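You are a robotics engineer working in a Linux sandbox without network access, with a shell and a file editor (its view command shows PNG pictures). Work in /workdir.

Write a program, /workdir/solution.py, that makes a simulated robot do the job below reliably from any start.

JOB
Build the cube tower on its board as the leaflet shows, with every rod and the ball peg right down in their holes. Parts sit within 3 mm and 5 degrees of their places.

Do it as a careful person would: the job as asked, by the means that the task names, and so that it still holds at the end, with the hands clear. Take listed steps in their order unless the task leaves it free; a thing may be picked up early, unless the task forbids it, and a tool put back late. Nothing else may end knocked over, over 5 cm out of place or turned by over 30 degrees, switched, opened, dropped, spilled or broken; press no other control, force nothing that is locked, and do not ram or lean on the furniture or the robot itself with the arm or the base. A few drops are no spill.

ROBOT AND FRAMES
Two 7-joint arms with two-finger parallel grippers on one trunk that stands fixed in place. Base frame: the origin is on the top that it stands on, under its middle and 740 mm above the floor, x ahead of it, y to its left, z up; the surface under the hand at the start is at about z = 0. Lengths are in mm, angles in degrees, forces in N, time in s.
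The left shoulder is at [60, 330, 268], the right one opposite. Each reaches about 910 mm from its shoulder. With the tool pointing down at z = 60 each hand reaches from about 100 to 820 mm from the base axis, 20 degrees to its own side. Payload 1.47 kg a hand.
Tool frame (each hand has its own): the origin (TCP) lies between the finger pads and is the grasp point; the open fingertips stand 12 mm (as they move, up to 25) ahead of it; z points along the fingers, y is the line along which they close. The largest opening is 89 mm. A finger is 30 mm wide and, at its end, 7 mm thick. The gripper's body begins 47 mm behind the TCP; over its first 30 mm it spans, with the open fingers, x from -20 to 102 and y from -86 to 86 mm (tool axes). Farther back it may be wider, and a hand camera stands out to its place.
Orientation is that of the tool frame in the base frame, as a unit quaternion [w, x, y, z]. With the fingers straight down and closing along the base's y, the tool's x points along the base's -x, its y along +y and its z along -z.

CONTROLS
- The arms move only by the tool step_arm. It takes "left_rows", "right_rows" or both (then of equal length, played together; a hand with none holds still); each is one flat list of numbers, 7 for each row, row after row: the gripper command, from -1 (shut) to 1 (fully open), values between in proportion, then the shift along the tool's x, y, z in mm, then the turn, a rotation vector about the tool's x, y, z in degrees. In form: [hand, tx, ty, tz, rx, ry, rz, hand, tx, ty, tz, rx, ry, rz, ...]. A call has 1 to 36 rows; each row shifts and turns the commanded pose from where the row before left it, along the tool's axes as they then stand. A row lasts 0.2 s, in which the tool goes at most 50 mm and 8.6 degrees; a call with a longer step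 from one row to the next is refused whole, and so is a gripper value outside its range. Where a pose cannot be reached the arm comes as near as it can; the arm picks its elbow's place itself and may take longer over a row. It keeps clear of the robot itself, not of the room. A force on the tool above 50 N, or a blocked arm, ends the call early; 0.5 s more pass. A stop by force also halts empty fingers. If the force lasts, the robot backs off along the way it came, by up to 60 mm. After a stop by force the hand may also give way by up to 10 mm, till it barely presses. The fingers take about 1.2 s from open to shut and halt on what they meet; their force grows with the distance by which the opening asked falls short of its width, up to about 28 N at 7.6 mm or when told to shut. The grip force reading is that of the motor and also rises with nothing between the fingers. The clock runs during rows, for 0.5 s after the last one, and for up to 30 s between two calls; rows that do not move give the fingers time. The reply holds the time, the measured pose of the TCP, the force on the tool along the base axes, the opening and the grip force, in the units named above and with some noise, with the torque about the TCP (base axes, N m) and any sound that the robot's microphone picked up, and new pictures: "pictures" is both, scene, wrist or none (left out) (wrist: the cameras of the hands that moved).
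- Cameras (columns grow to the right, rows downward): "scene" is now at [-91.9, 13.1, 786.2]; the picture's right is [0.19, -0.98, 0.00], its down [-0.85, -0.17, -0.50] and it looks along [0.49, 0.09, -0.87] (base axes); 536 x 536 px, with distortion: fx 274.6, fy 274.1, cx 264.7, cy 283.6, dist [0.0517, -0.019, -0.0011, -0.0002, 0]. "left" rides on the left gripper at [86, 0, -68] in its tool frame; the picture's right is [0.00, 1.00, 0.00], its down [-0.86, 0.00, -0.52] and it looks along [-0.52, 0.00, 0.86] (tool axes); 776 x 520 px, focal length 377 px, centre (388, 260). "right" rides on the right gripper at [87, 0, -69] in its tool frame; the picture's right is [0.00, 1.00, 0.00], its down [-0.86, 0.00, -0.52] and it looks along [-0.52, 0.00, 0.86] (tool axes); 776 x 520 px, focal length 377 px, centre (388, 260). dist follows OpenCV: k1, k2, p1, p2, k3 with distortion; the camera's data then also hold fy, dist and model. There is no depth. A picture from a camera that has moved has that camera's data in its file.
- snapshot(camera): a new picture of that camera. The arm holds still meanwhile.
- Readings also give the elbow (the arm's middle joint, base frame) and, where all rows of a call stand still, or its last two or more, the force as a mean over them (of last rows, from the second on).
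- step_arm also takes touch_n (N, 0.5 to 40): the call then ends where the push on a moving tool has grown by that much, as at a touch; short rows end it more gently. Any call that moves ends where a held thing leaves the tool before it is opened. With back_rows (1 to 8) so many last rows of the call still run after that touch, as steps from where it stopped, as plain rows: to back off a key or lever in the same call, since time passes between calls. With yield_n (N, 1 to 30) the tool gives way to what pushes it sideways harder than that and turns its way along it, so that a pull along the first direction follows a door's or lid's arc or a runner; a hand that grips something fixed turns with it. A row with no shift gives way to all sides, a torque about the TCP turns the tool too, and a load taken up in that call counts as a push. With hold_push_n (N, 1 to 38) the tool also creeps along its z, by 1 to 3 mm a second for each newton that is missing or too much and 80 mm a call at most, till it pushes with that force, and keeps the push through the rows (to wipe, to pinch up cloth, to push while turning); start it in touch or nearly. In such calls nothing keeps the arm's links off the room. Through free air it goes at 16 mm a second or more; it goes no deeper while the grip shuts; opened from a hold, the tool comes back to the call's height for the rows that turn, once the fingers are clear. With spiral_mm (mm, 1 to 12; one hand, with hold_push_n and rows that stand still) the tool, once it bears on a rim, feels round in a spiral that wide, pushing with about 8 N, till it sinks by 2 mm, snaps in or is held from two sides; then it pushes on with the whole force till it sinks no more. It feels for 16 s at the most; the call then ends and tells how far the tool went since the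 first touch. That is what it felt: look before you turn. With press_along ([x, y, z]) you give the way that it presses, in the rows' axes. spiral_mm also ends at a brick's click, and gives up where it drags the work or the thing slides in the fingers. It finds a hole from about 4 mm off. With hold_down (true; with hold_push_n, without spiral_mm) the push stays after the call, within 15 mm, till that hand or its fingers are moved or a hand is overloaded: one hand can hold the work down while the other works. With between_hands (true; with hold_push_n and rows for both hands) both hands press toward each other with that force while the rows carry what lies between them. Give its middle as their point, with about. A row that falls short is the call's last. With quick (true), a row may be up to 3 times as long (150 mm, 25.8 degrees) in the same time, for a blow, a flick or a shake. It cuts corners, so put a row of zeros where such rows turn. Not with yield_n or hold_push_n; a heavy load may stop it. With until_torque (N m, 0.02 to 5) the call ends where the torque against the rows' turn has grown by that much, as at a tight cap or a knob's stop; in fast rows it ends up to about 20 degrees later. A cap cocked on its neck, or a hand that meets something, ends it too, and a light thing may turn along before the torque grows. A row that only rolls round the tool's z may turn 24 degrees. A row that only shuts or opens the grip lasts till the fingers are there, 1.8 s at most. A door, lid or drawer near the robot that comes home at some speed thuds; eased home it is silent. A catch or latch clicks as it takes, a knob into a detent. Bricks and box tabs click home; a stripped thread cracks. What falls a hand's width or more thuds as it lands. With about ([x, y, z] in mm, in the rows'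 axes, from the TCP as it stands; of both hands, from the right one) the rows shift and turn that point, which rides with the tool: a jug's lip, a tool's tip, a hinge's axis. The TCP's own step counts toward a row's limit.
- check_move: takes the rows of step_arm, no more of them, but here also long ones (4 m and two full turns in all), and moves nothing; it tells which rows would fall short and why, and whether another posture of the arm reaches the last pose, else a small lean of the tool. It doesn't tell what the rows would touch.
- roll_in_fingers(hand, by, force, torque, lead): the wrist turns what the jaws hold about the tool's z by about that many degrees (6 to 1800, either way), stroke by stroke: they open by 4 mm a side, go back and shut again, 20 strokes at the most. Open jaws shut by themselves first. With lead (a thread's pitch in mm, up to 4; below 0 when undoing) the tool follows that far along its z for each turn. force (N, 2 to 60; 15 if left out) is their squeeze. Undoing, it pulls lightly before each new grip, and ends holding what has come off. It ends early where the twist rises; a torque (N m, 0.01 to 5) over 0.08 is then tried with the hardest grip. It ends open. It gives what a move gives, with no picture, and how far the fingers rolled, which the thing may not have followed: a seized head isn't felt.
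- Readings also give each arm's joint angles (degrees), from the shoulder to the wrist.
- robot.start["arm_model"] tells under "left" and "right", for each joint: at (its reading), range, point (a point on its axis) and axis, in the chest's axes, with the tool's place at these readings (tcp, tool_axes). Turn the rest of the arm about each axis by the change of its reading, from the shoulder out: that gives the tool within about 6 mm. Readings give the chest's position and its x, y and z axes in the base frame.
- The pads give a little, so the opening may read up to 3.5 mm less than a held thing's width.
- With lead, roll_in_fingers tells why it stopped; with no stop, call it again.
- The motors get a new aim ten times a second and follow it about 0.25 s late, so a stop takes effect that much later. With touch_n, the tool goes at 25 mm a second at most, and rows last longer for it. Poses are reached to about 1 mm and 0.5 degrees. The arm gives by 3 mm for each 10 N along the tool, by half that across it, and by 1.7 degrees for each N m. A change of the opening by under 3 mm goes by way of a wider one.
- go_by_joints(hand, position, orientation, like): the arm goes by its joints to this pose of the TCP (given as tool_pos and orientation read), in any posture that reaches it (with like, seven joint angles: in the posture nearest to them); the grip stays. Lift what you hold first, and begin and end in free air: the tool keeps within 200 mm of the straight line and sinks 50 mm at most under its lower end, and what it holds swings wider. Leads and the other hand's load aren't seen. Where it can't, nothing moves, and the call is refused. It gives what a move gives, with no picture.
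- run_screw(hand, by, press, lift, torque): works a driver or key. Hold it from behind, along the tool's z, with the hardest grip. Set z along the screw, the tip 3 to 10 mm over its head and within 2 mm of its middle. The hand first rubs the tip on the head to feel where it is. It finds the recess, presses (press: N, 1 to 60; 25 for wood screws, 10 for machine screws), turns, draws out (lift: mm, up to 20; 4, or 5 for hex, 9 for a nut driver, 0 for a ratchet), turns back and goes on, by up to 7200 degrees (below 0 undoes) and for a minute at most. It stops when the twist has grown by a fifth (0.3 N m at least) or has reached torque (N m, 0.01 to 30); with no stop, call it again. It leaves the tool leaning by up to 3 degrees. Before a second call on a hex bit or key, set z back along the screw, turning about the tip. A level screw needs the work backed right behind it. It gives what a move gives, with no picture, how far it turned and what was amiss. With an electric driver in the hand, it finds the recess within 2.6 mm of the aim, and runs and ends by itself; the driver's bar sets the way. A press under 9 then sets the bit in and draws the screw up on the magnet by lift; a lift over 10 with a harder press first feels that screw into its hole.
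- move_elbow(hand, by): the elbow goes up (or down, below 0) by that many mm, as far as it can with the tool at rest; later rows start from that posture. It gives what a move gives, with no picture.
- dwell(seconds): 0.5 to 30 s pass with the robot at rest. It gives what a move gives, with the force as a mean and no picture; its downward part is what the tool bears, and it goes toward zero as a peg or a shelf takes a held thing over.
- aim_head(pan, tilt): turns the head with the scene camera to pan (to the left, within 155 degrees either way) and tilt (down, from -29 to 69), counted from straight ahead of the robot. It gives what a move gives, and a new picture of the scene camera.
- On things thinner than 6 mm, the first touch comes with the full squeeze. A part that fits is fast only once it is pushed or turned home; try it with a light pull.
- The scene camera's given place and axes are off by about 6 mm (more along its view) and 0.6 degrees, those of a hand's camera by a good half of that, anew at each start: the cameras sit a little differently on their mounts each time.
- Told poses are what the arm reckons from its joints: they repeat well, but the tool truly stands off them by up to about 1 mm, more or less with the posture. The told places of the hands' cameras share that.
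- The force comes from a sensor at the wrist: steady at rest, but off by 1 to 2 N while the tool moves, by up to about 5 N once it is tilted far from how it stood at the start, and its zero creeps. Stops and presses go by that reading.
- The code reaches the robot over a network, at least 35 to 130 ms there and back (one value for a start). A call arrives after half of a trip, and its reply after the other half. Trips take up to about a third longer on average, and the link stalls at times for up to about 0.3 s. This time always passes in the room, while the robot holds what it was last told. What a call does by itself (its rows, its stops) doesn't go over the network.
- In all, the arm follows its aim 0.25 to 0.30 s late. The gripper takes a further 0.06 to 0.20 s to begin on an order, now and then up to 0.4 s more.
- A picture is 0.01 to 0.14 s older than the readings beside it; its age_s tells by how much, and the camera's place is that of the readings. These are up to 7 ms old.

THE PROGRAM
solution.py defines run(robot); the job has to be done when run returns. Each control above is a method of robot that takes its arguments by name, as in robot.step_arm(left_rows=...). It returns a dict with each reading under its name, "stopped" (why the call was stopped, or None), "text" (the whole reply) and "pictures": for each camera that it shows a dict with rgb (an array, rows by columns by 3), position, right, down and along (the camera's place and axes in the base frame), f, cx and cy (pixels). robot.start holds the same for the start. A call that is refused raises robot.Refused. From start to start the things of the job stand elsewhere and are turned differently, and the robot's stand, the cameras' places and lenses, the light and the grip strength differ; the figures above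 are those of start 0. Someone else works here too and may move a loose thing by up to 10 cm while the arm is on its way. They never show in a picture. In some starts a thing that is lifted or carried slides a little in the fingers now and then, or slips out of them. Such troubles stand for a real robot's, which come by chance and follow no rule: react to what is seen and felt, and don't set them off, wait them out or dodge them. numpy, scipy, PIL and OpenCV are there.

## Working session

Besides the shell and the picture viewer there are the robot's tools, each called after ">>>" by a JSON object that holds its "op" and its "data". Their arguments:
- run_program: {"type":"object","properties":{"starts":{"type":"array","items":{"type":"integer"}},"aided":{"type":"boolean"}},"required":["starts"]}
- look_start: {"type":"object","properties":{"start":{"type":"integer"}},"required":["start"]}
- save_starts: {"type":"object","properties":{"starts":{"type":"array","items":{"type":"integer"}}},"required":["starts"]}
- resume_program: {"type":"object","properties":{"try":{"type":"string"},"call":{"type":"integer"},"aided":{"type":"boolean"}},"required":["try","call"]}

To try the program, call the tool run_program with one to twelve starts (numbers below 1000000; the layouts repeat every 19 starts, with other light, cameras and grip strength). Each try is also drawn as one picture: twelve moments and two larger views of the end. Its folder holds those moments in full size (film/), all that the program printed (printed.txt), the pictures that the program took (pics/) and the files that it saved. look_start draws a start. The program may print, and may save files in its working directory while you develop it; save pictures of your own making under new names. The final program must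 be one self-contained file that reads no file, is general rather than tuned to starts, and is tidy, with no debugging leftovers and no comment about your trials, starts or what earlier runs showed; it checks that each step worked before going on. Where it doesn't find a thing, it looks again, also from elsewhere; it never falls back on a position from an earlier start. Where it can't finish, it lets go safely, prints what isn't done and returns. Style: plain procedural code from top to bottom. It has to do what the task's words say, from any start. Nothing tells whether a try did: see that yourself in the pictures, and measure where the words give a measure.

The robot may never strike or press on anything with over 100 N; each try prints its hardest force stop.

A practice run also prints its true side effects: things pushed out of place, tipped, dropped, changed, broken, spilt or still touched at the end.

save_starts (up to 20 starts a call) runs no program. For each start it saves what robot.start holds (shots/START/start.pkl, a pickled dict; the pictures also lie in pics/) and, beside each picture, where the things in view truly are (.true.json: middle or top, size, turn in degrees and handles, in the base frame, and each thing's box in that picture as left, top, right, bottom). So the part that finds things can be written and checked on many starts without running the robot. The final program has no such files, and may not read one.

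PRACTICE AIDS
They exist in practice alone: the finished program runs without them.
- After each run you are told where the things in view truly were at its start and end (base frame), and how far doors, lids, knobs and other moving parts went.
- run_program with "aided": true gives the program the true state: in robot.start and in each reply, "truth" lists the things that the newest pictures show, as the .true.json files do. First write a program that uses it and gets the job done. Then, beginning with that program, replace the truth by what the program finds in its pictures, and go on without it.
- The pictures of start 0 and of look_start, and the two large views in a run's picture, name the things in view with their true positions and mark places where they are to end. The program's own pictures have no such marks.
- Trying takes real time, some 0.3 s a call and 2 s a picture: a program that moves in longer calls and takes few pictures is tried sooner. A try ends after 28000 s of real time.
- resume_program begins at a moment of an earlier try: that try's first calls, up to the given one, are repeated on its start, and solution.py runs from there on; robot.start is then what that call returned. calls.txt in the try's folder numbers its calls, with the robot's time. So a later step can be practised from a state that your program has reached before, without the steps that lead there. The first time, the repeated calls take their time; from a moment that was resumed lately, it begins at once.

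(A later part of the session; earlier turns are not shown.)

>>> {"op": "run_program", "data": {"starts": [133,134,135,136,137,138,139,140,141,142,143,144]}}

```text
start 133: the program ran to its end; ended at 529 s after 365 calls; force stops 0; side effects: none; picture: runs/018_start133/film.png
truly, at the start (base frame, mm): silver rod middle [290.0, 278.0, 32.0], turned -95.0 degrees; silver rod middle [286.0, 234.0, 32.0], turned -95.0 degrees; silver rod middle [282.0, 190.0, 32.0], turned -95.0 degrees; silver rod middle [334.0, 274.0, 32.0], turned -95.0 degrees; brown two-cube link middle [224.0, 240.0, 14.0], turned 90.0 degrees; silver rod middle [330.0, 230.0, 32.0], turned -95.0 degrees; silver rod middle [326.0, 186.0, 32.0], turned -95.0 degrees; silver rod middle [256.0, -121.0, 32.0], turned -94.0 degrees; silver rod middle [253.0, -164.0, 32.0], turned -94.0 degrees; red three-cube link middle [489.0, -64.0, 14.0], turned -76.0 degrees; red three-cube link middle [488.0, -213.0, 14.0], turned 121.0 degrees; silver rod middle [249.0, -208.0, 32.0], turned -94.0 degrees; silver rod middle [300.0, -124.0, 32.0], turned -94.0 degrees; red three-cube link middle [427.0, 214.0, 14.0], turned -91.0 degrees; silver rod middle [296.0, -168.0, 32.0], turned -94.0 degrees; brown cube middle [321.0, 371.0, 14.0], turned -44.0 degrees
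truly, at the end (base frame, mm): silver rod middle [335.0, 20.0, 195.0], turned -120.0 degrees; silver rod middle [285.0, -30.0, 87.0], turned -140.0 degrees; silver rod middle [285.0, -30.0, 33.0], turned -121.0 degrees; brown two-cube link middle [385.0, 20.0, 60.0], turned 90.0 degrees; brown two-cube link middle [285.0, 20.0, 60.0], turned 90.0 degrees; silver rod middle [285.0, 70.0, 87.0], turned -119.0 degrees; silver rod middle [385.0, 70.0, 33.0], turned -80.0 degrees; silver rod middle [385.0, 70.0, 87.0], turned -80.0 degrees; red three-cube link middle [335.0, 70.0, 114.0], turned 180.0 degrees; red three-cube link middle [335.0, 20.0, 168.0], turned -90.0 degrees; red three-cube link middle [335.0, -30.0, 114.0], turned 0.0 degrees; brown cube middle [335.0, 20.0, 222.0], turned -180.0 degrees; yellow ball peg middle [335.0, 19.0, 245.0], turned 100.0 degrees; rod rack middle [308.0, 232.0, 10.0], turned -95.0 degrees; rod rack middle [275.0, -166.0, 10.0], turned -94.0 degrees
The tower is built.
real 948 s, cpu 41 s, calls 366

start 134: the program ran to its end; ended at 558 s after 369 calls; force stops 0; side effects: none; picture: runs/018_start134/film.png
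truly, at the start (base frame, mm): silver rod middle [237.0, 297.0, 32.0], turned -97.0 degrees; silver rod middle [231.0, 253.0, 32.0], turned -97.0 degrees; silver rod middle [226.0, 210.0, 32.0], turned -97.0 degrees; silver rod middle [280.0, 291.0, 32.0], turned -97.0 degrees; brown two-cube link middle [365.0, 332.0, 14.0], turned 105.0 degrees; brown two-cube link middle [498.0, 168.0, 14.0], turned 66.0 degrees; silver rod middle [275.0, 248.0, 32.0], turned -97.0 degrees; silver rod middle [269.0, 204.0, 32.0], turned -97.0 degrees; silver rod middle [171.0, -122.0, 32.0], turned -87.0 degrees; silver rod middle [173.0, -166.0, 32.0], turned -87.0 degrees; red three-cube link middle [501.0, -35.0, 14.0], turned -52.0 degrees; red three-cube link middle [557.0, -264.0, 14.0], turned -132.0 degrees; silver rod middle [175.0, -210.0, 32.0], turned -87.0 degrees; silver rod middle [215.0, -120.0, 32.0], turned -87.0 degrees; red three-cube link middle [152.0, 30.0, 14.0], turned -103.0 degrees; silver rod middle [217.0, -164.0, 32.0], turned -87.0 degrees
truly, at the end (base frame, mm): brown two-cube link middle [285.0, 19.0, 60.0], turned 90.0 degrees; brown two-cube link middle [385.0, 19.0, 60.0], turned -90.0 degrees; silver rod middle [285.0, -31.0, 33.0], turned -120.0 degrees; red three-cube link middle [335.0, 69.0, 114.0], turned 0.0 degrees; red three-cube link middle [335.0, 19.0, 168.0], turned 90.0 degrees; red three-cube link middle [335.0, -31.0, 114.0], turned 0.0 degrees; brown cube middle [335.0, 19.0, 222.0], turned -90.0 degrees; yellow ball peg middle [335.0, 19.0, 245.0], turned -60.0 degrees; rod rack middle [254.0, 250.0, 10.0], turned -97.0 degrees; rod rack middle [195.0, -165.0, 10.0], turned -87.0 degrees
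The tower is built.
real 991 s, cpu 58 s, calls 370

start 135: the program ran to its end; ended at 614 s after 401 calls; force stops 0; side effects: none; picture: runs/018_start135/film.png
truly, at the start (base frame, mm): silver rod middle [214.0, 166.0, 32.0], turned -122.0 degrees; silver rod middle [191.0, 128.0, 32.0], turned -122.0 degrees; silver rod middle [168.0, 91.0, 32.0], turned -122.0 degrees; silver rod middle [251.0, 143.0, 32.0], turned -122.0 degrees; brown two-cube link middle [358.0, 188.0, 14.0], turned 106.0 degrees; brown two-cube link middle [444.0, 192.0, 14.0], turned -77.0 degrees; silver rod middle [228.0, 105.0, 32.0], turned -122.0 degrees; silver rod middle [205.0, 68.0, 32.0], turned -122.0 degrees; silver rod middle [200.0, -241.0, 32.0], turned -69.0 degrees; silver rod middle [216.0, -282.0, 32.0], turned -69.0 degrees; red three-cube link middle [358.0, -304.0, 14.0], turned -80.0 degrees; red three-cube link middle [446.0, -281.0, 14.0], turned -65.0 degrees; silver rod middle [232.0, -323.0, 32.0], turned -69.0 degrees; silver rod middle [241.0, -225.0, 32.0], turned -69.0 degrees; red three-cube link middle [448.0, -106.0, 14.0], turned -138.0 degrees; silver rod middle [257.0, -266.0, 32.0], turned -69.0 degrees
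truly, at the end (base frame, mm): silver rod middle [235.0, -130.0, 87.0], turned -127.0 degrees; silver rod middle [235.0, -130.0, 33.0], turned -120.0 degrees; silver rod middle [284.0, -29.0, 141.0], turned -140.0 degrees; brown two-cube link middle [335.0, -79.0, 60.0], turned 91.0 degrees; brown two-cube link middle [235.0, -80.0, 60.0], turned -89.0 degrees; silver rod middle [335.0, -129.0, 33.0], turned -120.0 degrees; red three-cube link middle [285.0, -79.0, 168.0], turned 91.0 degrees; red three-cube link middle [285.0, -129.0, 114.0], turned 1.0 degrees; red three-cube link middle [284.0, -29.0, 114.0], turned -179.0 degrees; brown cube middle [285.0, -79.0, 222.0], turned 0.0 degrees; yellow ball peg middle [285.0, -79.0, 245.0], turned -59.0 degrees; rod rack middle [237.0, -274.0, 10.0], turned -69.0 degrees; rod rack middle [209.0, 117.0, 10.0], turned -122.0 degrees
Trying again: the rod slipped out of the fingers
Trying again: the rod slipped out of the fingers
The tower is built.
real 1088 s, cpu 77 s, calls 402

start 136: the program ran to its end; ended at 522 s after 368 calls; force stops 0; side effects: none; picture: runs/018_start136/film.png
truly, at the start (base frame, mm): silver rod middle [275.0, 154.0, 32.0], turned -102.0 degrees; silver rod middle [266.0, 111.0, 32.0], turned -102.0 degrees; silver rod middle [257.0, 68.0, 32.0], turned -102.0 degrees; silver rod middle [318.0, 145.0, 32.0], turned -102.0 degrees; brown two-cube link middle [241.0, 311.0, 14.0], turned 42.0 degrees; brown two-cube link middle [424.0, 108.0, 14.0], turned -40.0 degrees; silver rod middle [309.0, 102.0, 32.0], turned -102.0 degrees; silver rod middle [300.0, 59.0, 32.0], turned -102.0 degrees; red three-cube link middle [422.0, -296.0, 14.0], turned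 -74.0 degrees; red three-cube link middle [521.0, -311.0, 14.0], turned -71.0 degrees; red three-cube link middle [490.0, -48.0, 14.0], turned 83.0 degrees; brown cube middle [383.0, 226.0, 14.0], turned -24.0 degrees; yellow ball peg middle [427.0, -401.0, 21.0], turned 5.0 degrees; tower board middle [335.0, -80.0, 10.0], turned -90.0 degrees; rod rack middle [287.0, 106.0, 10.0], turned -102.0 degrees; rod rack middle [274.0, -279.0, 10.0], turned -96.0 degrees
truly, at the end (base frame, mm): brown two-cube link middle [285.0, -80.0, 60.0], turned -90.0 degrees; brown two-cube link middle [385.0, -80.0, 60.0], turned -90.0 degrees; silver rod middle [385.0, -30.0, 87.0], turned -100.0 degrees; silver rod middle [285.0, -30.0, 87.0], turned -80.0 degrees; red three-cube link middle [335.0, -130.0, 114.0], turned 0.0 degrees; red three-cube link middle [336.0, -80.0, 168.0], turned 90.0 degrees; silver rod middle [336.0, -80.0, 195.0], turned -81.0 degrees; silver rod middle [285.0, -130.0, 33.0], turned -75.0 degrees; red three-cube link middle [335.0, -30.0, 114.0], turned 0.0 degrees; brown cube middle [336.0, -80.0, 222.0], turned -90.0 degrees; yellow ball peg middle [335.0, -80.0, 245.0], turned 45.0 degrees; rod rack middle [274.0, -279.0, 10.0], turned -96.0 degrees; rod rack middle [287.0, 106.0, 10.0], turned -102.0 degrees
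Trying again: no free way for the right hand
The tower is built.
real 930 s, cpu 49 s, calls 369

start 137: the program ran to its end; ended at 574 s after 384 calls; force stops 0; side effects: none; picture: runs/018_start137/film.png
truly, at the start (base frame, mm): silver rod middle [313.0, 144.0, 32.0], turned -94.0 degrees; silver rod middle [310.0, 100.0, 32.0], turned -94.0 degrees; silver rod middle [307.0, 57.0, 32.0], turned -94.0 degrees; silver rod middle [357.0, 141.0, 32.0], turned -94.0 degrees; brown two-cube link middle [281.0, 321.0, 14.0], turned -19.0 degrees; brown two-cube link middle [473.0, 76.0, 14.0], turned 22.0 degrees; silver rod middle [354.0, 97.0, 32.0], turned -94.0 degrees; silver rod middle [351.0, 53.0, 32.0], turned -94.0 degrees; red three-cube link middle [540.0, -408.0, 14.0], turned 176.0 degrees; red three-cube link middle [488.0, -290.0, 14.0], turned -151.0 degrees; silver rod middle [345.0, -236.0, 32.0], turned -111.0 degrees; red three-cube link middle [497.0, -169.0, 14.0], turned -51.0 degrees; silver rod middle [329.0, -277.0, 32.0], turned -111.0 degrees; brown cube middle [383.0, 350.0, 14.0], turned 136.0 degrees; yellow ball peg middle [313.0, -318.0, 29.0], turned -111.0 degrees; tower board middle [335.0, -80.0, 10.0], turned -90.0 degrees
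truly, at the end (base frame, mm): silver rod middle [336.0, -80.0, 195.0], turned -120.0 degrees; silver rod middle [286.0, -30.0, 87.0], turned -120.0 degrees; brown two-cube link middle [285.0, -80.0, 60.0], turned -90.0 degrees; brown two-cube link middle [385.0, -80.0, 60.0], turned -90.0 degrees; silver rod middle [385.0, -30.0, 87.0], turned -104.0 degrees; red three-cube link middle [336.0, -80.0, 168.0], turned -90.0 degrees; red three-cube link middle [336.0, -130.0, 114.0], turned -180.0 degrees; silver rod middle [285.0, -130.0, 33.0], turned -80.0 degrees; red three-cube link middle [336.0, -30.0, 114.0], turned 0.0 degrees; brown cube middle [336.0, -80.0, 222.0], turned 0.0 degrees; yellow ball peg middle [336.0, -80.0, 245.0], turned -77.0 degrees; rod rack middle [309.0, -269.0, 10.0], turned -111.0 degrees; rod rack middle [332.0, 99.0, 10.0], turned -94.0 degrees
Trying again: the red link slipped out of the fingers
The tower is built.
real 991 s, cpu 44 s, calls 385

start 138: the program ran to its end; ended at 551 s after 362 calls; force stops 0; side effects: none; picture: runs/018_start138/film.png
truly, at the start (base frame, mm): silver rod middle [409.0, 146.0, 32.0], turned -107.0 degrees; silver rod middle [395.0, 104.0, 32.0], turned -107.0 degrees; silver rod middle [382.0, 62.0, 32.0], turned -107.0 degrees; silver rod middle [451.0, 133.0, 32.0], turned -107.0 degrees; brown two-cube link middle [282.0, 140.0, 14.0], turned 106.0 degrees; brown two-cube link middle [586.0, 124.0, 14.0], turned -136.0 degrees; silver rod middle [437.0, 91.0, 32.0], turned -107.0 degrees; silver rod middle [424.0, 49.0, 32.0], turned -107.0 degrees; red three-cube link middle [448.0, -348.0, 14.0], turned -64.0 degrees; red three-cube link middle [388.0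, -499.0, 14.0], turned -145.0 degrees; silver rod middle [286.0, -345.0, 32.0], turned -115.0 degrees; red three-cube link middle [487.0, -110.0, 14.0], turned -89.0 degrees; silver rod middle [267.0, -385.0, 32.0], turned -115.0 degrees; brown cube middle [560.0, 259.0, 14.0], turned -26.0 degrees; yellow ball peg middle [248.0, -424.0, 29.0], turned -115.0 degrees; rod rack middle [416.0, 97.0, 10.0], turned -107.0 degrees
truly, at the end (base frame, mm): silver rod middle [336.0, -130.0, 195.0], turned -140.0 degrees; brown two-cube link middle [286.0, -130.0, 60.0], turned 90.0 degrees; brown two-cube link middle [386.0, -130.0, 60.0], turned 90.0 degrees; silver rod middle [385.0, -80.0, 87.0], turned -139.0 degrees; silver rod middle [286.0, -80.0, 87.0], turned -60.0 degrees; red three-cube link middle [336.0, -180.0, 114.0], turned 0.0 degrees; red three-cube link middle [336.0, -130.0, 168.0], turned -90.0 degrees; silver rod middle [286.0, -180.0, 33.0], turned -79.0 degrees; red three-cube link middle [336.0, -80.0, 114.0], turned -180.0 degrees; silver rod middle [286.0, -180.0, 87.0], turned -60.0 degrees; brown cube middle [336.0, -130.0, 222.0], turned -90.0 degrees; yellow ball peg middle [336.0, -130.0, 245.0], turned -60.0 degrees; rod rack middle [417.0, 97.0, 10.0], turned -107.0 degrees; rod rack middle [247.0, -375.0, 10.0], turned -115.0 degrees
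The tower is built.
real 981 s, cpu 57 s, calls 363

start 139: the program ran to its end; ended at 603 s after 386 calls; force stops 0; side effects: none; picture: runs/018_start139/film.png
truly, at the start (base frame, mm): brown two-cube link middle [82.0, 196.0, 14.0], turned -161.0 degrees; brown two-cube link middle [485.0, 172.0, 14.0], turned 43.0 degrees; silver rod middle [203.0, -296.0, 32.0], turned -67.0 degrees; red three-cube link middle [395.0, -376.0, 14.0], turned 93.0 degrees; red three-cube link middle [489.0, -485.0, 14.0], turned -124.0 degrees; red three-cube link middle [434.0, -85.0, 14.0], turned 81.0 degrees; silver rod middle [260.0, -320.0, 32.0], turned -67.0 degrees; brown cube middle [288.0, 238.0, 14.0], turned -76.0 degrees; rod rack middle [240.0, -328.0, 10.0], turned -67.0 degrees; leaflet middle [593.0, -138.0, 133.0], turned -90.0 degrees; tower board middle [285.0, -130.0, 10.0], turned -90.0 degrees; rod rack middle [128.0, -10.0, 10.0], turned -93.0 degrees
truly, at the end (base frame, mm): silver rod middle [235.0, -80.0, 87.0], turned -40.0 degrees; silver rod middle [234.0, -180.0, 87.0], turned -60.0 degrees; silver rod middle [234.0, -180.0, 33.0], turned -100.0 degrees; brown two-cube link middle [234.0, -130.0, 60.0], turned 90.0 degrees; brown two-cube link middle [334.0, -130.0, 60.0], turned -90.0 degrees; silver rod middle [334.0, -80.0, 33.0], turned -120.0 degrees; silver rod middle [334.0, -180.0, 33.0], turned -140.0 degrees; silver rod middle [334.0, -80.0, 87.0], turned -120.0 degrees; red three-cube link middle [284.0, -180.0, 114.0], turned 180.0 degrees; red three-cube link middle [284.0, -130.0, 168.0], turned -90.0 degrees; silver rod middle [284.0, -130.0, 195.0], turned -20.0 degrees; silver rod middle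 [234.0, -80.0, 33.0], turned -60.0 degrees; red three-cube link middle [284.0, -80.0, 114.0], turned 0.0 degrees; brown cube middle [285.0, -130.0, 222.0], turned 180.0 degrees; yellow ball peg middle [285.0, -130.0, 245.0], turned 43.0 degrees; rod rack middle [240.0, -328.0, 10.0], turned -67.0 degrees
Trying again: the brown link slipped out of the fingers
The tower is built.
real 1054 s, cpu 61 s, calls 387

start 140: the program ran to its end; ended at 705 s after 432 calls; force stops 0; side effects: none; picture: runs/018_start140/film.png
truly, at the start (base frame, mm): brown two-cube link middle [198.0, 290.0, 14.0], turned 6.0 degrees; brown two-cube link middle [386.0, 189.0, 14.0], turned -148.0 degrees; silver rod middle [231.0, 130.0, 32.0], turned -60.0 degrees; red three-cube link middle [192.0, -223.0, 14.0], turned 98.0 degrees; red three-cube link middle [495.0, -399.0, 14.0], turned 81.0 degrees; red three-cube link middle [475.0, -5.0, 14.0], turned 87.0 degrees; brown cube middle [497.0, 225.0, 14.0], turned 123.0 degrees; yellow ball peg middle [390.0, -350.0, 21.0], turned -53.0 degrees; leaflet middle [682.0, -72.0, 133.0], turned -90.0 degrees; rod rack middle [191.0, 157.0, 10.0], turned -60.0 degrees; rod rack middle [332.0, -288.0, 10.0], turned -78.0 degrees; tower board middle [335.0, -30.0, 10.0], turned -90.0 degrees
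truly, at the end (base frame, mm): brown two-cube link middle [285.0, -30.0, 60.0], turned 90.0 degrees; brown two-cube link middle [385.0, -30.0, 60.0], turned 90.0 degrees; silver rod middle [285.0, -80.0, 33.0], turned -100.0 degrees; silver rod middle [285.0, 20.0, 87.0], turned -40.0 degrees; red three-cube link middle [335.0, -80.0, 114.0], turned 180.0 degrees; red three-cube link middle [335.0, -30.0, 168.0], turned -90.0 degrees; silver rod middle [335.0, -30.0, 195.0], turned -40.0 degrees; silver rod middle [385.0, 20.0, 87.0], turned 94.0 degrees; red three-cube link middle [335.0, 20.0, 114.0], turned 0.0 degrees; brown cube middle [335.0, -30.0, 222.0], turned 91.0 degrees; yellow ball peg middle [335.0, -30.0, 245.0], turned -14.0 degrees; rod rack middle [332.0, -286.0, 10.0], turned -77.0 degrees; rod rack middle [190.0, 157.0, 10.0], turned -60.0 degrees
Trying again: the rod slipped out of the fingers
Trying again: stopped in row 1 (right hand): the held thing left the tool; the commanded pose is now the measured one
Trying again: the fingers did not close on the rod
Trying again: the red link slipped out of the fingers
Trying again: the ball peg has slid in the fingers
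The tower is built.
real 1197 s, cpu 75 s, calls 433

start 141: the program ran to its end; ended at 538 s after 369 calls; force stops 0; side effects: none; picture: runs/018_start141/film.png
truly, at the start (base frame, mm): silver rod middle [298.0, 254.0, 32.0], turned -100.0 degrees; silver rod middle [291.0, 211.0, 32.0], turned -100.0 degrees; silver rod middle [284.0, 168.0, 32.0], turned -100.0 degrees; silver rod middle [342.0, 247.0, 32.0], turned -100.0 degrees; brown two-cube link middle [412.0, 350.0, 14.0], turned 23.0 degrees; brown two-cube link middle [461.0, 269.0, 14.0], turned 10.0 degrees; silver rod middle [334.0, 204.0, 32.0], turned -100.0 degrees; silver rod middle [327.0, 160.0, 32.0], turned -100.0 degrees; silver rod middle [315.0, -128.0, 32.0], turned -95.0 degrees; silver rod middle [312.0, -172.0, 32.0], turned -95.0 degrees; red three-cube link middle [186.0, -204.0, 14.0], turned 23.0 degrees; red three-cube link middle [433.0, -306.0, 14.0], turned 79.0 degrees; silver rod middle [308.0, -216.0, 32.0], turned -95.0 degrees; silver rod middle [359.0, -132.0, 32.0], turned -95.0 degrees; red three-cube link middle [462.0, -161.0, 14.0], turned 86.0 degrees; silver rod middle [356.0, -176.0, 32.0], turned -95.0 degrees
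truly, at the end (base frame, mm): silver rod middle [385.0, -31.0, 33.0], turned -101.0 degrees; brown two-cube link middle [285.0, 19.0, 60.0], turned -90.0 degrees; brown two-cube link middle [385.0, 19.0, 60.0], turned -90.0 degrees; silver rod middle [385.0, 69.0, 87.0], turned -120.0 degrees; silver rod middle [285.0, 69.0, 87.0], turned -59.0 degrees; red three-cube link middle [335.0, -31.0, 114.0], turned 0.0 degrees; red three-cube link middle [335.0, 19.0, 168.0], turned 90.0 degrees; silver rod middle [335.0, 19.0, 195.0], turned -59.0 degrees; silver rod middle [285.0, -31.0, 33.0], turned -60.0 degrees; red three-cube link middle [335.0, 69.0, 114.0], turned 0.0 degrees; silver rod middle [285.0, -31.0, 87.0], turned -60.0 degrees; brown cube middle [335.0, 19.0, 222.0], turned 0.0 degrees; yellow ball peg middle [335.0, 19.0, 245.0], turned -85.0 degrees; rod rack middle [334.0, -174.0, 10.0], turned -94.0 degrees; rod rack middle [311.0, 205.0, 10.0], turned -100.0 degrees
The tower is built.
real 952 s, cpu 42 s, calls 370

start 142: the program ran to its end; ended at 516 s after 359 calls; force stops 0; side effects: none; picture: runs/018_start142/film.png
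truly, at the start (base frame, mm): silver rod middle [360.0, 172.0, 32.0], turned -96.0 degrees; silver rod middle [356.0, 128.0, 32.0], turned -96.0 degrees; silver rod middle [351.0, 84.0, 32.0], turned -96.0 degrees; silver rod middle [404.0, 167.0, 32.0], turned -96.0 degrees; brown two-cube link middle [263.0, 312.0, 14.0], turned 147.0 degrees; brown two-cube link middle [527.0, 282.0, 14.0], turned 173.0 degrees; silver rod middle [399.0, 123.0, 32.0], turned -96.0 degrees; silver rod middle [394.0, 80.0, 32.0], turned -96.0 degrees; silver rod middle [327.0, -226.0, 32.0], turned -102.0 degrees; silver rod middle [318.0, -269.0, 32.0], turned -102.0 degrees; red three-cube link middle [116.0, -152.0, 14.0], turned 69.0 degrees; red three-cube link middle [513.0, -286.0, 14.0], turned 70.0 degrees; silver rod middle [309.0, -312.0, 32.0], turned -102.0 degrees; silver rod middle [370.0, -235.0, 32.0], turned -102.0 degrees; red three-cube link middle [506.0, -20.0, 14.0], turned 75.0 degrees; silver rod middle [361.0, -278.0, 32.0], turned -102.0 degrees
truly, at the end (base frame, mm): silver rod middle [335.0, -81.0, 195.0], turned -121.0 degrees; silver rod middle [285.0, -131.0, 87.0], turned -120.0 degrees; silver rod middle [285.0, -131.0, 33.0], turned -120.0 degrees; brown two-cube link middle [285.0, -81.0, 60.0], turned 90.0 degrees; brown two-cube link middle [385.0, -80.0, 60.0], turned 90.0 degrees; silver rod middle [285.0, -31.0, 87.0], turned -121.0 degrees; silver rod middle [384.0, -30.0, 87.0], turned -79.0 degrees; red three-cube link middle [335.0, -81.0, 168.0], turned 90.0 degrees; red three-cube link middle [335.0, -130.0, 114.0], turned 0.0 degrees; red three-cube link middle [334.0, -30.0, 114.0], turned 0.0 degrees; brown cube middle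 [335.0, -81.0, 222.0], turned 1.0 degrees; yellow ball peg middle [335.0, -81.0, 245.0], turned -63.0 degrees; rod rack middle [375.0, 123.0, 10.0], turned -97.0 degrees; rod rack middle [339.0, -274.0, 10.0], turned -102.0 degrees
Trying again: no free way for the right hand
The tower is built.
real 905 s, cpu 42 s, calls 360

start 143: the program ran to its end; ended at 524 s after 358 calls; force stops 0; side effects: none; picture: runs/018_start143/film.png
truly, at the start (base frame, mm): silver rod middle [304.0, 186.0, 32.0], turned -92.0 degrees; silver rod middle [302.0, 142.0, 32.0], turned -92.0 degrees; silver rod middle [300.0, 98.0, 32.0], turned -92.0 degrees; silver rod middle [348.0, 184.0, 32.0], turned -92.0 degrees; brown two-cube link middle [437.0, 123.0, 14.0], turned -103.0 degrees; brown two-cube link middle [510.0, 65.0, 14.0], turned -81.0 degrees; silver rod middle [346.0, 140.0, 32.0], turned -92.0 degrees; silver rod middle [344.0, 96.0, 32.0], turned -92.0 degrees; red three-cube link middle [472.0, -324.0, 14.0], turned 15.0 degrees; red three-cube link middle [348.0, -454.0, 14.0], turned -2.0 degrees; red three-cube link middle [463.0, -233.0, 14.0], turned 32.0 degrees; silver rod middle [277.0, -290.0, 32.0], turned -77.0 degrees; brown cube middle [310.0, 308.0, 14.0], turned 100.0 degrees; yellow ball peg middle [287.0, -333.0, 29.0], turned -77.0 degrees; rod rack middle [324.0, 141.0, 10.0], turned -92.0 degrees; tower board middle [335.0, -80.0, 10.0], turned -90.0 degrees
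truly, at the end (base frame, mm): silver rod middle [336.0, -80.0, 195.0], turned -120.0 degrees; silver rod middle [285.0, -130.0, 33.0], turned -100.0 degrees; brown two-cube link middle [285.0, -80.0, 60.0], turned -90.0 degrees; brown two-cube link middle [385.0, -80.0, 60.0], turned -90.0 degrees; silver rod middle [285.0, -30.0, 33.0], turned -120.0 degrees; silver rod middle [285.0, -30.0, 87.0], turned -20.0 degrees; red three-cube link middle [335.0, -130.0, 114.0], turned 0.0 degrees; red three-cube link middle [335.0, -80.0, 168.0], turned 90.0 degrees; red three-cube link middle [335.0, -30.0, 114.0], turned 0.0 degrees; silver rod middle [385.0, -30.0, 87.0], turned -40.0 degrees; brown cube middle [335.0, -80.0, 222.0], turned 0.0 degrees; yellow ball peg middle [335.0, -80.0, 245.0], turned -34.0 degrees; rod rack middle [324.0, 141.0, 10.0], turned -92.0 degrees; rod rack middle [255.0, -295.0, 10.0], turned -77.0 degrees
The tower is built.
real 921 s, cpu 47 s, calls 359

start 144: the program ran to its end; ended at 576 s after 383 calls; force stops 0; side effects: none; picture: runs/018_start144/film.png
truly, at the start (base frame, mm): silver rod middle [272.0, 180.0, 32.0], turned -105.0 degrees; silver rod middle [261.0, 138.0, 32.0], turned -105.0 degrees; silver rod middle [315.0, 169.0, 32.0], turned -105.0 degrees; brown two-cube link middle [410.0, 154.0, 14.0], turned -121.0 degrees; brown two-cube link middle [609.0, 202.0, 14.0], turned -106.0 degrees; silver rod middle [303.0, 126.0, 32.0], turned -105.0 degrees; silver rod middle [292.0, 84.0, 32.0], turned -105.0 degrees; silver rod middle [288.0, -223.0, 32.0], turned -96.0 degrees; silver rod middle [284.0, -266.0, 32.0], turned -96.0 degrees; red three-cube link middle [78.0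, -180.0, 14.0], turned 114.0 degrees; red three-cube link middle [463.0, -233.0, 14.0], turned 85.0 degrees; silver rod middle [279.0, -310.0, 32.0], turned -96.0 degrees; silver rod middle [332.0, -227.0, 32.0], turned -96.0 degrees; red three-cube link middle [503.0, -28.0, 14.0], turned 85.0 degrees; silver rod middle [327.0, -271.0, 32.0], turned -96.0 degrees; brown cube middle [377.0, 294.0, 14.0], turned 41.0 degrees
truly, at the end (base frame, mm): silver rod middle [336.0, -80.0, 195.0], turned -120.0 degrees; silver rod middle [285.0, -130.0, 87.0], turned -120.0 degrees; silver rod middle [285.0, -130.0, 33.0], turned -120.0 degrees; brown two-cube link middle [385.0, -80.0, 60.0], turned 90.0 degrees; brown two-cube link middle [285.0, -80.0, 60.0], turned 90.0 degrees; silver rod middle [285.0, -30.0, 87.0], turned -120.0 degrees; silver rod middle [385.0, -30.0, 87.0], turned -80.0 degrees; red three-cube link middle [336.0, -80.0, 168.0], turned 90.0 degrees; red three-cube link middle [335.0, -30.0, 114.0], turned 0.0 degrees; red three-cube link middle [336.0, -130.0, 114.0], turned 0.0 degrees; brown cube middle [336.0, -80.0, 222.0], turned 0.0 degrees; yellow ball peg middle [336.0, -80.0, 245.0], turned -108.0 degrees; rod rack middle [282.0, 132.0, 10.0], turned -105.0 degrees; rod rack middle [306.0, -269.0, 10.0], turned -96.0 degrees
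Trying again: the cube has to be gripped another way
The tower is built.
real 1017 s, cpu 44 s, calls 384
```

```bash
cd /workdir; ls; ls runs | tail -5; ls runs/018 | head -30; wc -l src/*.py
```

```text
dev
pics
runs
shots
solution.py
src
src_v1
src_v2
src_v3
src_v4
start0
v
018_start140
018_start141
018_start142
018_start143
018_start144
  143 src/10_base.py
  126 src/20_room.py
  192 src/30_arm.py
  140 src/40_move.py
  107 src/50_view.py
  161 src/52_edges.py
  127 src/55_match.py
  210 src/57_things.py
  165 src/58_fallen.py
  167 src/60_start.py
  194 src/70_grasp.py
  374 src/80_build.py
 2106 totalls: cannot access 'runs/018': No such file or directory
```

```bash
cd /workdir; ls runs/018_start144; cat runs/018_start144/lines.txt | head -120; cat runs/018_start144/printed.txt | head
```

```text
calls.txt
film
film.png
lines.txt
log.pkl
pics
printed.txt
solution.py
   calibration [np.float64(0.28), np.float64(0.33), np.float64(0.4), np.float64(0.37)]
   calibration [np.float64(0.22), np.float64(0.37), np.float64(0.23), np.float64(0.33)]
rod right 0 [ 287.3 -222.8   32. ] 54.7 9
   load [ 0.1 -0.2  0.3] [ 0.2 -0.4 -0. ] 1.0 5
   load [ 0.  -0.   0.3] [ 0.  -0.4  0. ] 1.0 5
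   seat [-0.3 -0.6] 0.8 0.6
      0.9
   load [-0.1 -0.3 -0.2] [ 0.3 -0.2 -0. ] 1.0 5
   sits [0.3 0.3 0.7] 0.1
   built [ 0.  -0.1 -0.3] [0.3 0.  0. ] 0.97 1.0
rod right 0 [ 332.1 -228.1   32. ] 85.2 2
   load [ 0.2 -0.1 -0.2] [ 0.2 -0.7 -0. ] 1.0 5
   load [ 0.2 -0.4  0.1] [ 0.1 -0.5  0. ] 1.0 5
   seat [0.1 0.5] 0.84 0.74
      8.4
      0.2
   load [-0.  -0.4 -0.1] [ 0.3 -0.1  0. ] 1.0 5
   sits [-0.1 -0.1  0.1] 0.1
   built [ 0.1 -0.3  0.4] [ 0.4 -0.2  0. ] 0.95 1.0
rod left 0 [291.1  82.2  32. ] 112.0 0
   load [ 0.2 -0.4  0. ] [ 0.  -0.6  0. ] 0.98 5
   load [ 0.1 -0.3  0.3] [ 0.2 -0.5  0. ] 1.0 5
   seat [-0.5 -0.6] 0.9 0.7
      9.1
      -0.1
   load [-0.  -0.3  0. ] [ 0.7 -0.2  0. ] 0.96 5
   sits [ 0.1  0.5 -0. ] 0.1
   built [-0.2 -0.   0.7] [-0.3  0.3  0. ] 0.82 1.0
rod left 0 [247.8  94.6  32. ] 139.7 0
   load [ 0.1 -0.5  0.3] [ 0.1 -0.5  0. ] 0.98 5
   load [ 0.2 -0.4  0.5] [ 0.1 -0.7  0. ] 1.0 5
   seat [-0.   0.2] 0.72 0.79
      9.1
      0.8
   load [-0.1 -0.2 -0.4] [ 0.4 -0.2 -0. ] 1.0 5
   sits [ 0.2 -0.3  0.4] 0.0
   built [-0.3  0.  -0.3] [-0.4 -0.2  0. ] 0.92 1.0
brown left 0 [409.9 153.5  14. ] 165.9 4
   load [-0.2 -0.   0.4] [-0.3  0.9  0.1] 0.84 5
   load [ 0.3 -0.3 -0.2] [ 0.2 -0.3 -0. ] 0.9 5
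   seat [-0.5 -0.5] 0.9 0.93
   seat [-0.6 -0.5] 0.9 0.93
      0.4
   load [-0.2  0.2 -0.2] [-0.1  0.3 -0.1] 0.87 5
   sits [ 0.  -0.3  0.2] 0.2
   built [ 0.3  0.5 -0.6] [ 0.7 -0.4  0. ] 0.89 1.0
brown left 0 [608.4 201.8  14. ] 188.7 3
   load [-0.4  0.2  0.7] [-0.2  0.8  0. ] 0.8 5
   load [ 0.5 -0.8 -0.5] [ 0.2 -0.5 -0.1] 0.83 5
   seat [0.4 0.1] 1.0 0.9
   seat [0.4 0.1] 1.0 0.9
      0.4
   load [-0.2  0.3 -0.3] [-0.1  0.   0. ] 0.86 5
   sits [ 0.6 -0.4  0.1] 0.2
   built [-0.   0.1 -0.6] [0.5 0.1 0.1] 0.92 1.0
rod right 12 [ 282.6 -267.3   32. ] 219.2 10
   load [ 0.1 -0.2  0.7] [ 0.2 -0.4  0. ] 1.0 5
   load [ 0.  -0.6 -0.7] [ 0.4 -0.2 -0. ] 1.0 5
   seat [ 0.1 -0.1] 0.74 1.0
      -0.3
   load [-0.1 -0.2  0.9] [-0.1 -0.1  0. ] 1.0 5
   sits [0.5 0.3 0.6] 0.1
   built [ 0.2 -0.1 -0.2] [ 0.2  0.1 -0. ] 1.0 1.0
rod right 0 [ 327.3 -271.5   32. ] 241.7 6
   load [ 0.3 -0.4 -0.5] [ 0.2 -0.8 -0. ] 1.0 5
   load [ 0.4 -0.1 -0.5] [-0.  -0.8 -0. ] 0.98 5
   seat [0.9 0.1] 0.72 1.0
      -1.1
   load [-0.  -0.2  1. ] [ 0.4 -0.1  0. ] 1.0 5
   sits [ 0.9  0.4 -0. ] 0.2
   built [ 0.8  0.2 -0.4] [ 0.4  0.  -0. ] 0.95 1.0
rod left 0 [300.8 124.7  32. ] 265.9 0
   load [ 0.1 -0.2  0.5] [ 0.1 -0.4  0. ] 0.98 5
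   load [ 0.1 -0.3  0.1] [ 0.  -0.6  0. ] 1.0 5
   seat [ 0.3 -0. ] 0.79 0.91
      0.4
   load [-0.1 -0.5 -0.5] [ 0.1 -0.2 -0. ] 0.93 5
   sits [ 0.8 -0.8 -0.1] 0.1
   built [0.3 0.  0.3] [-0.5  0.4  0. ] 0.89 1.0
rod left 0 [259.2 137.2  32. ] 287.7 8
   load [ 0.  -0.4  0.3] [ 0.2 -0.5  0. ] 0.98 5
   load [ 0.1 -0.4 -0.1] [ 0.2 -0.6 -0. ] 0.95 5
   seat [-0.2  0.6] 0.87 0.7
      0.3
   load [-0.1 -0.2 -0.1] [-0.1 -0.2 -0. ] 0.97 5
   sits [ 0.8 -0.8  0.2] 0.3
   built [ 0.1  0.7 -0.1] [-0.4  0.5  0. ] 0.92 1.0
red right 0 [ 462.2 -232.4   14. ] 313.4 4
   load [0.1 0.2 0.3] [0.2 0.2 0.1] 0.88 5
   load [-0.  -0.7  0.1] [ 0.2  0.2 -0.3] 0.83 5
   seat [ 1.  -0.7] 0.78 0.88
   seat [1. 0.] 0.62 1.0
      0.4
   load [0.1 0.1 0. ] [-0.1  0.   0.3] 0.82 5
   sits [0.3 0.4 0.4] 0.2
   built [0.8 0.7 0.1] [ 0.2  0.4 -0.6] 0.84 1.0
red right 0 [503.1 -27.9  14. ] 338.5 3
   load [-0.3 -0.   0.2] [-0.1 -0.1  0. ] 0.91 5
   load [ 0.2 -0.4 -0.3] [0.3 0.2 0. ] 0.86 5
   seat [-0.3  1.5] 0.74 0.86
   seat [1.1 0.8] 0.83 1.0
      -0.1
   load [0.1 0.  0.6] [0. 0. 0.] 0.87 5
   sits [0.9 0.4 0.5] 0.4
   built [1.  0.8 0.1] [0.3 0.4 0.5] 0.86 1.0
rod left 0 [ 277.1 -311.5   32. ] 368.4 0
   load [ 0.2 -0.4 -0.2] [ 0.2 -0.7 -0. ] 1.0 5
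   load [ 0.1 -0.6  0.2] [ 0.2 -0.7  0. ] 0.95 5
   seat [-0.2  0.2] 0.85 1.0
      -0.3
   load [-0.1 -0.3  0.4] [ 0.1 -0.2  0. ] 1.0 5
   sits [ 1.  -1.1  0.1] 0.1
   built [ 0.   0.2 -0.3] [-0.4  0.5  0. ] 0.89 1.0
rod left 0 [314.  167.8  32. ] 395.4 0
   load [ 0.2 -0.4  0.3] [ 0.2 -0.7  0. ] 1.0 5
   load [ 0.3 -0.4 -0.3] [-0.  -0.6  0. ] 1.0 5
   seat [0.2 0.4] 0.84 1.0
      -0.5
   load [-0.  -0.4  0.2] [ 0.3 -0.  -0. ] 0.93 5
   sits [ 0.3 -1.2 -0.3] 0.3
Trying again: the cube has to be gripped another way
The tower is built.
real 1017 s, cpu 44 s, calls 384
```

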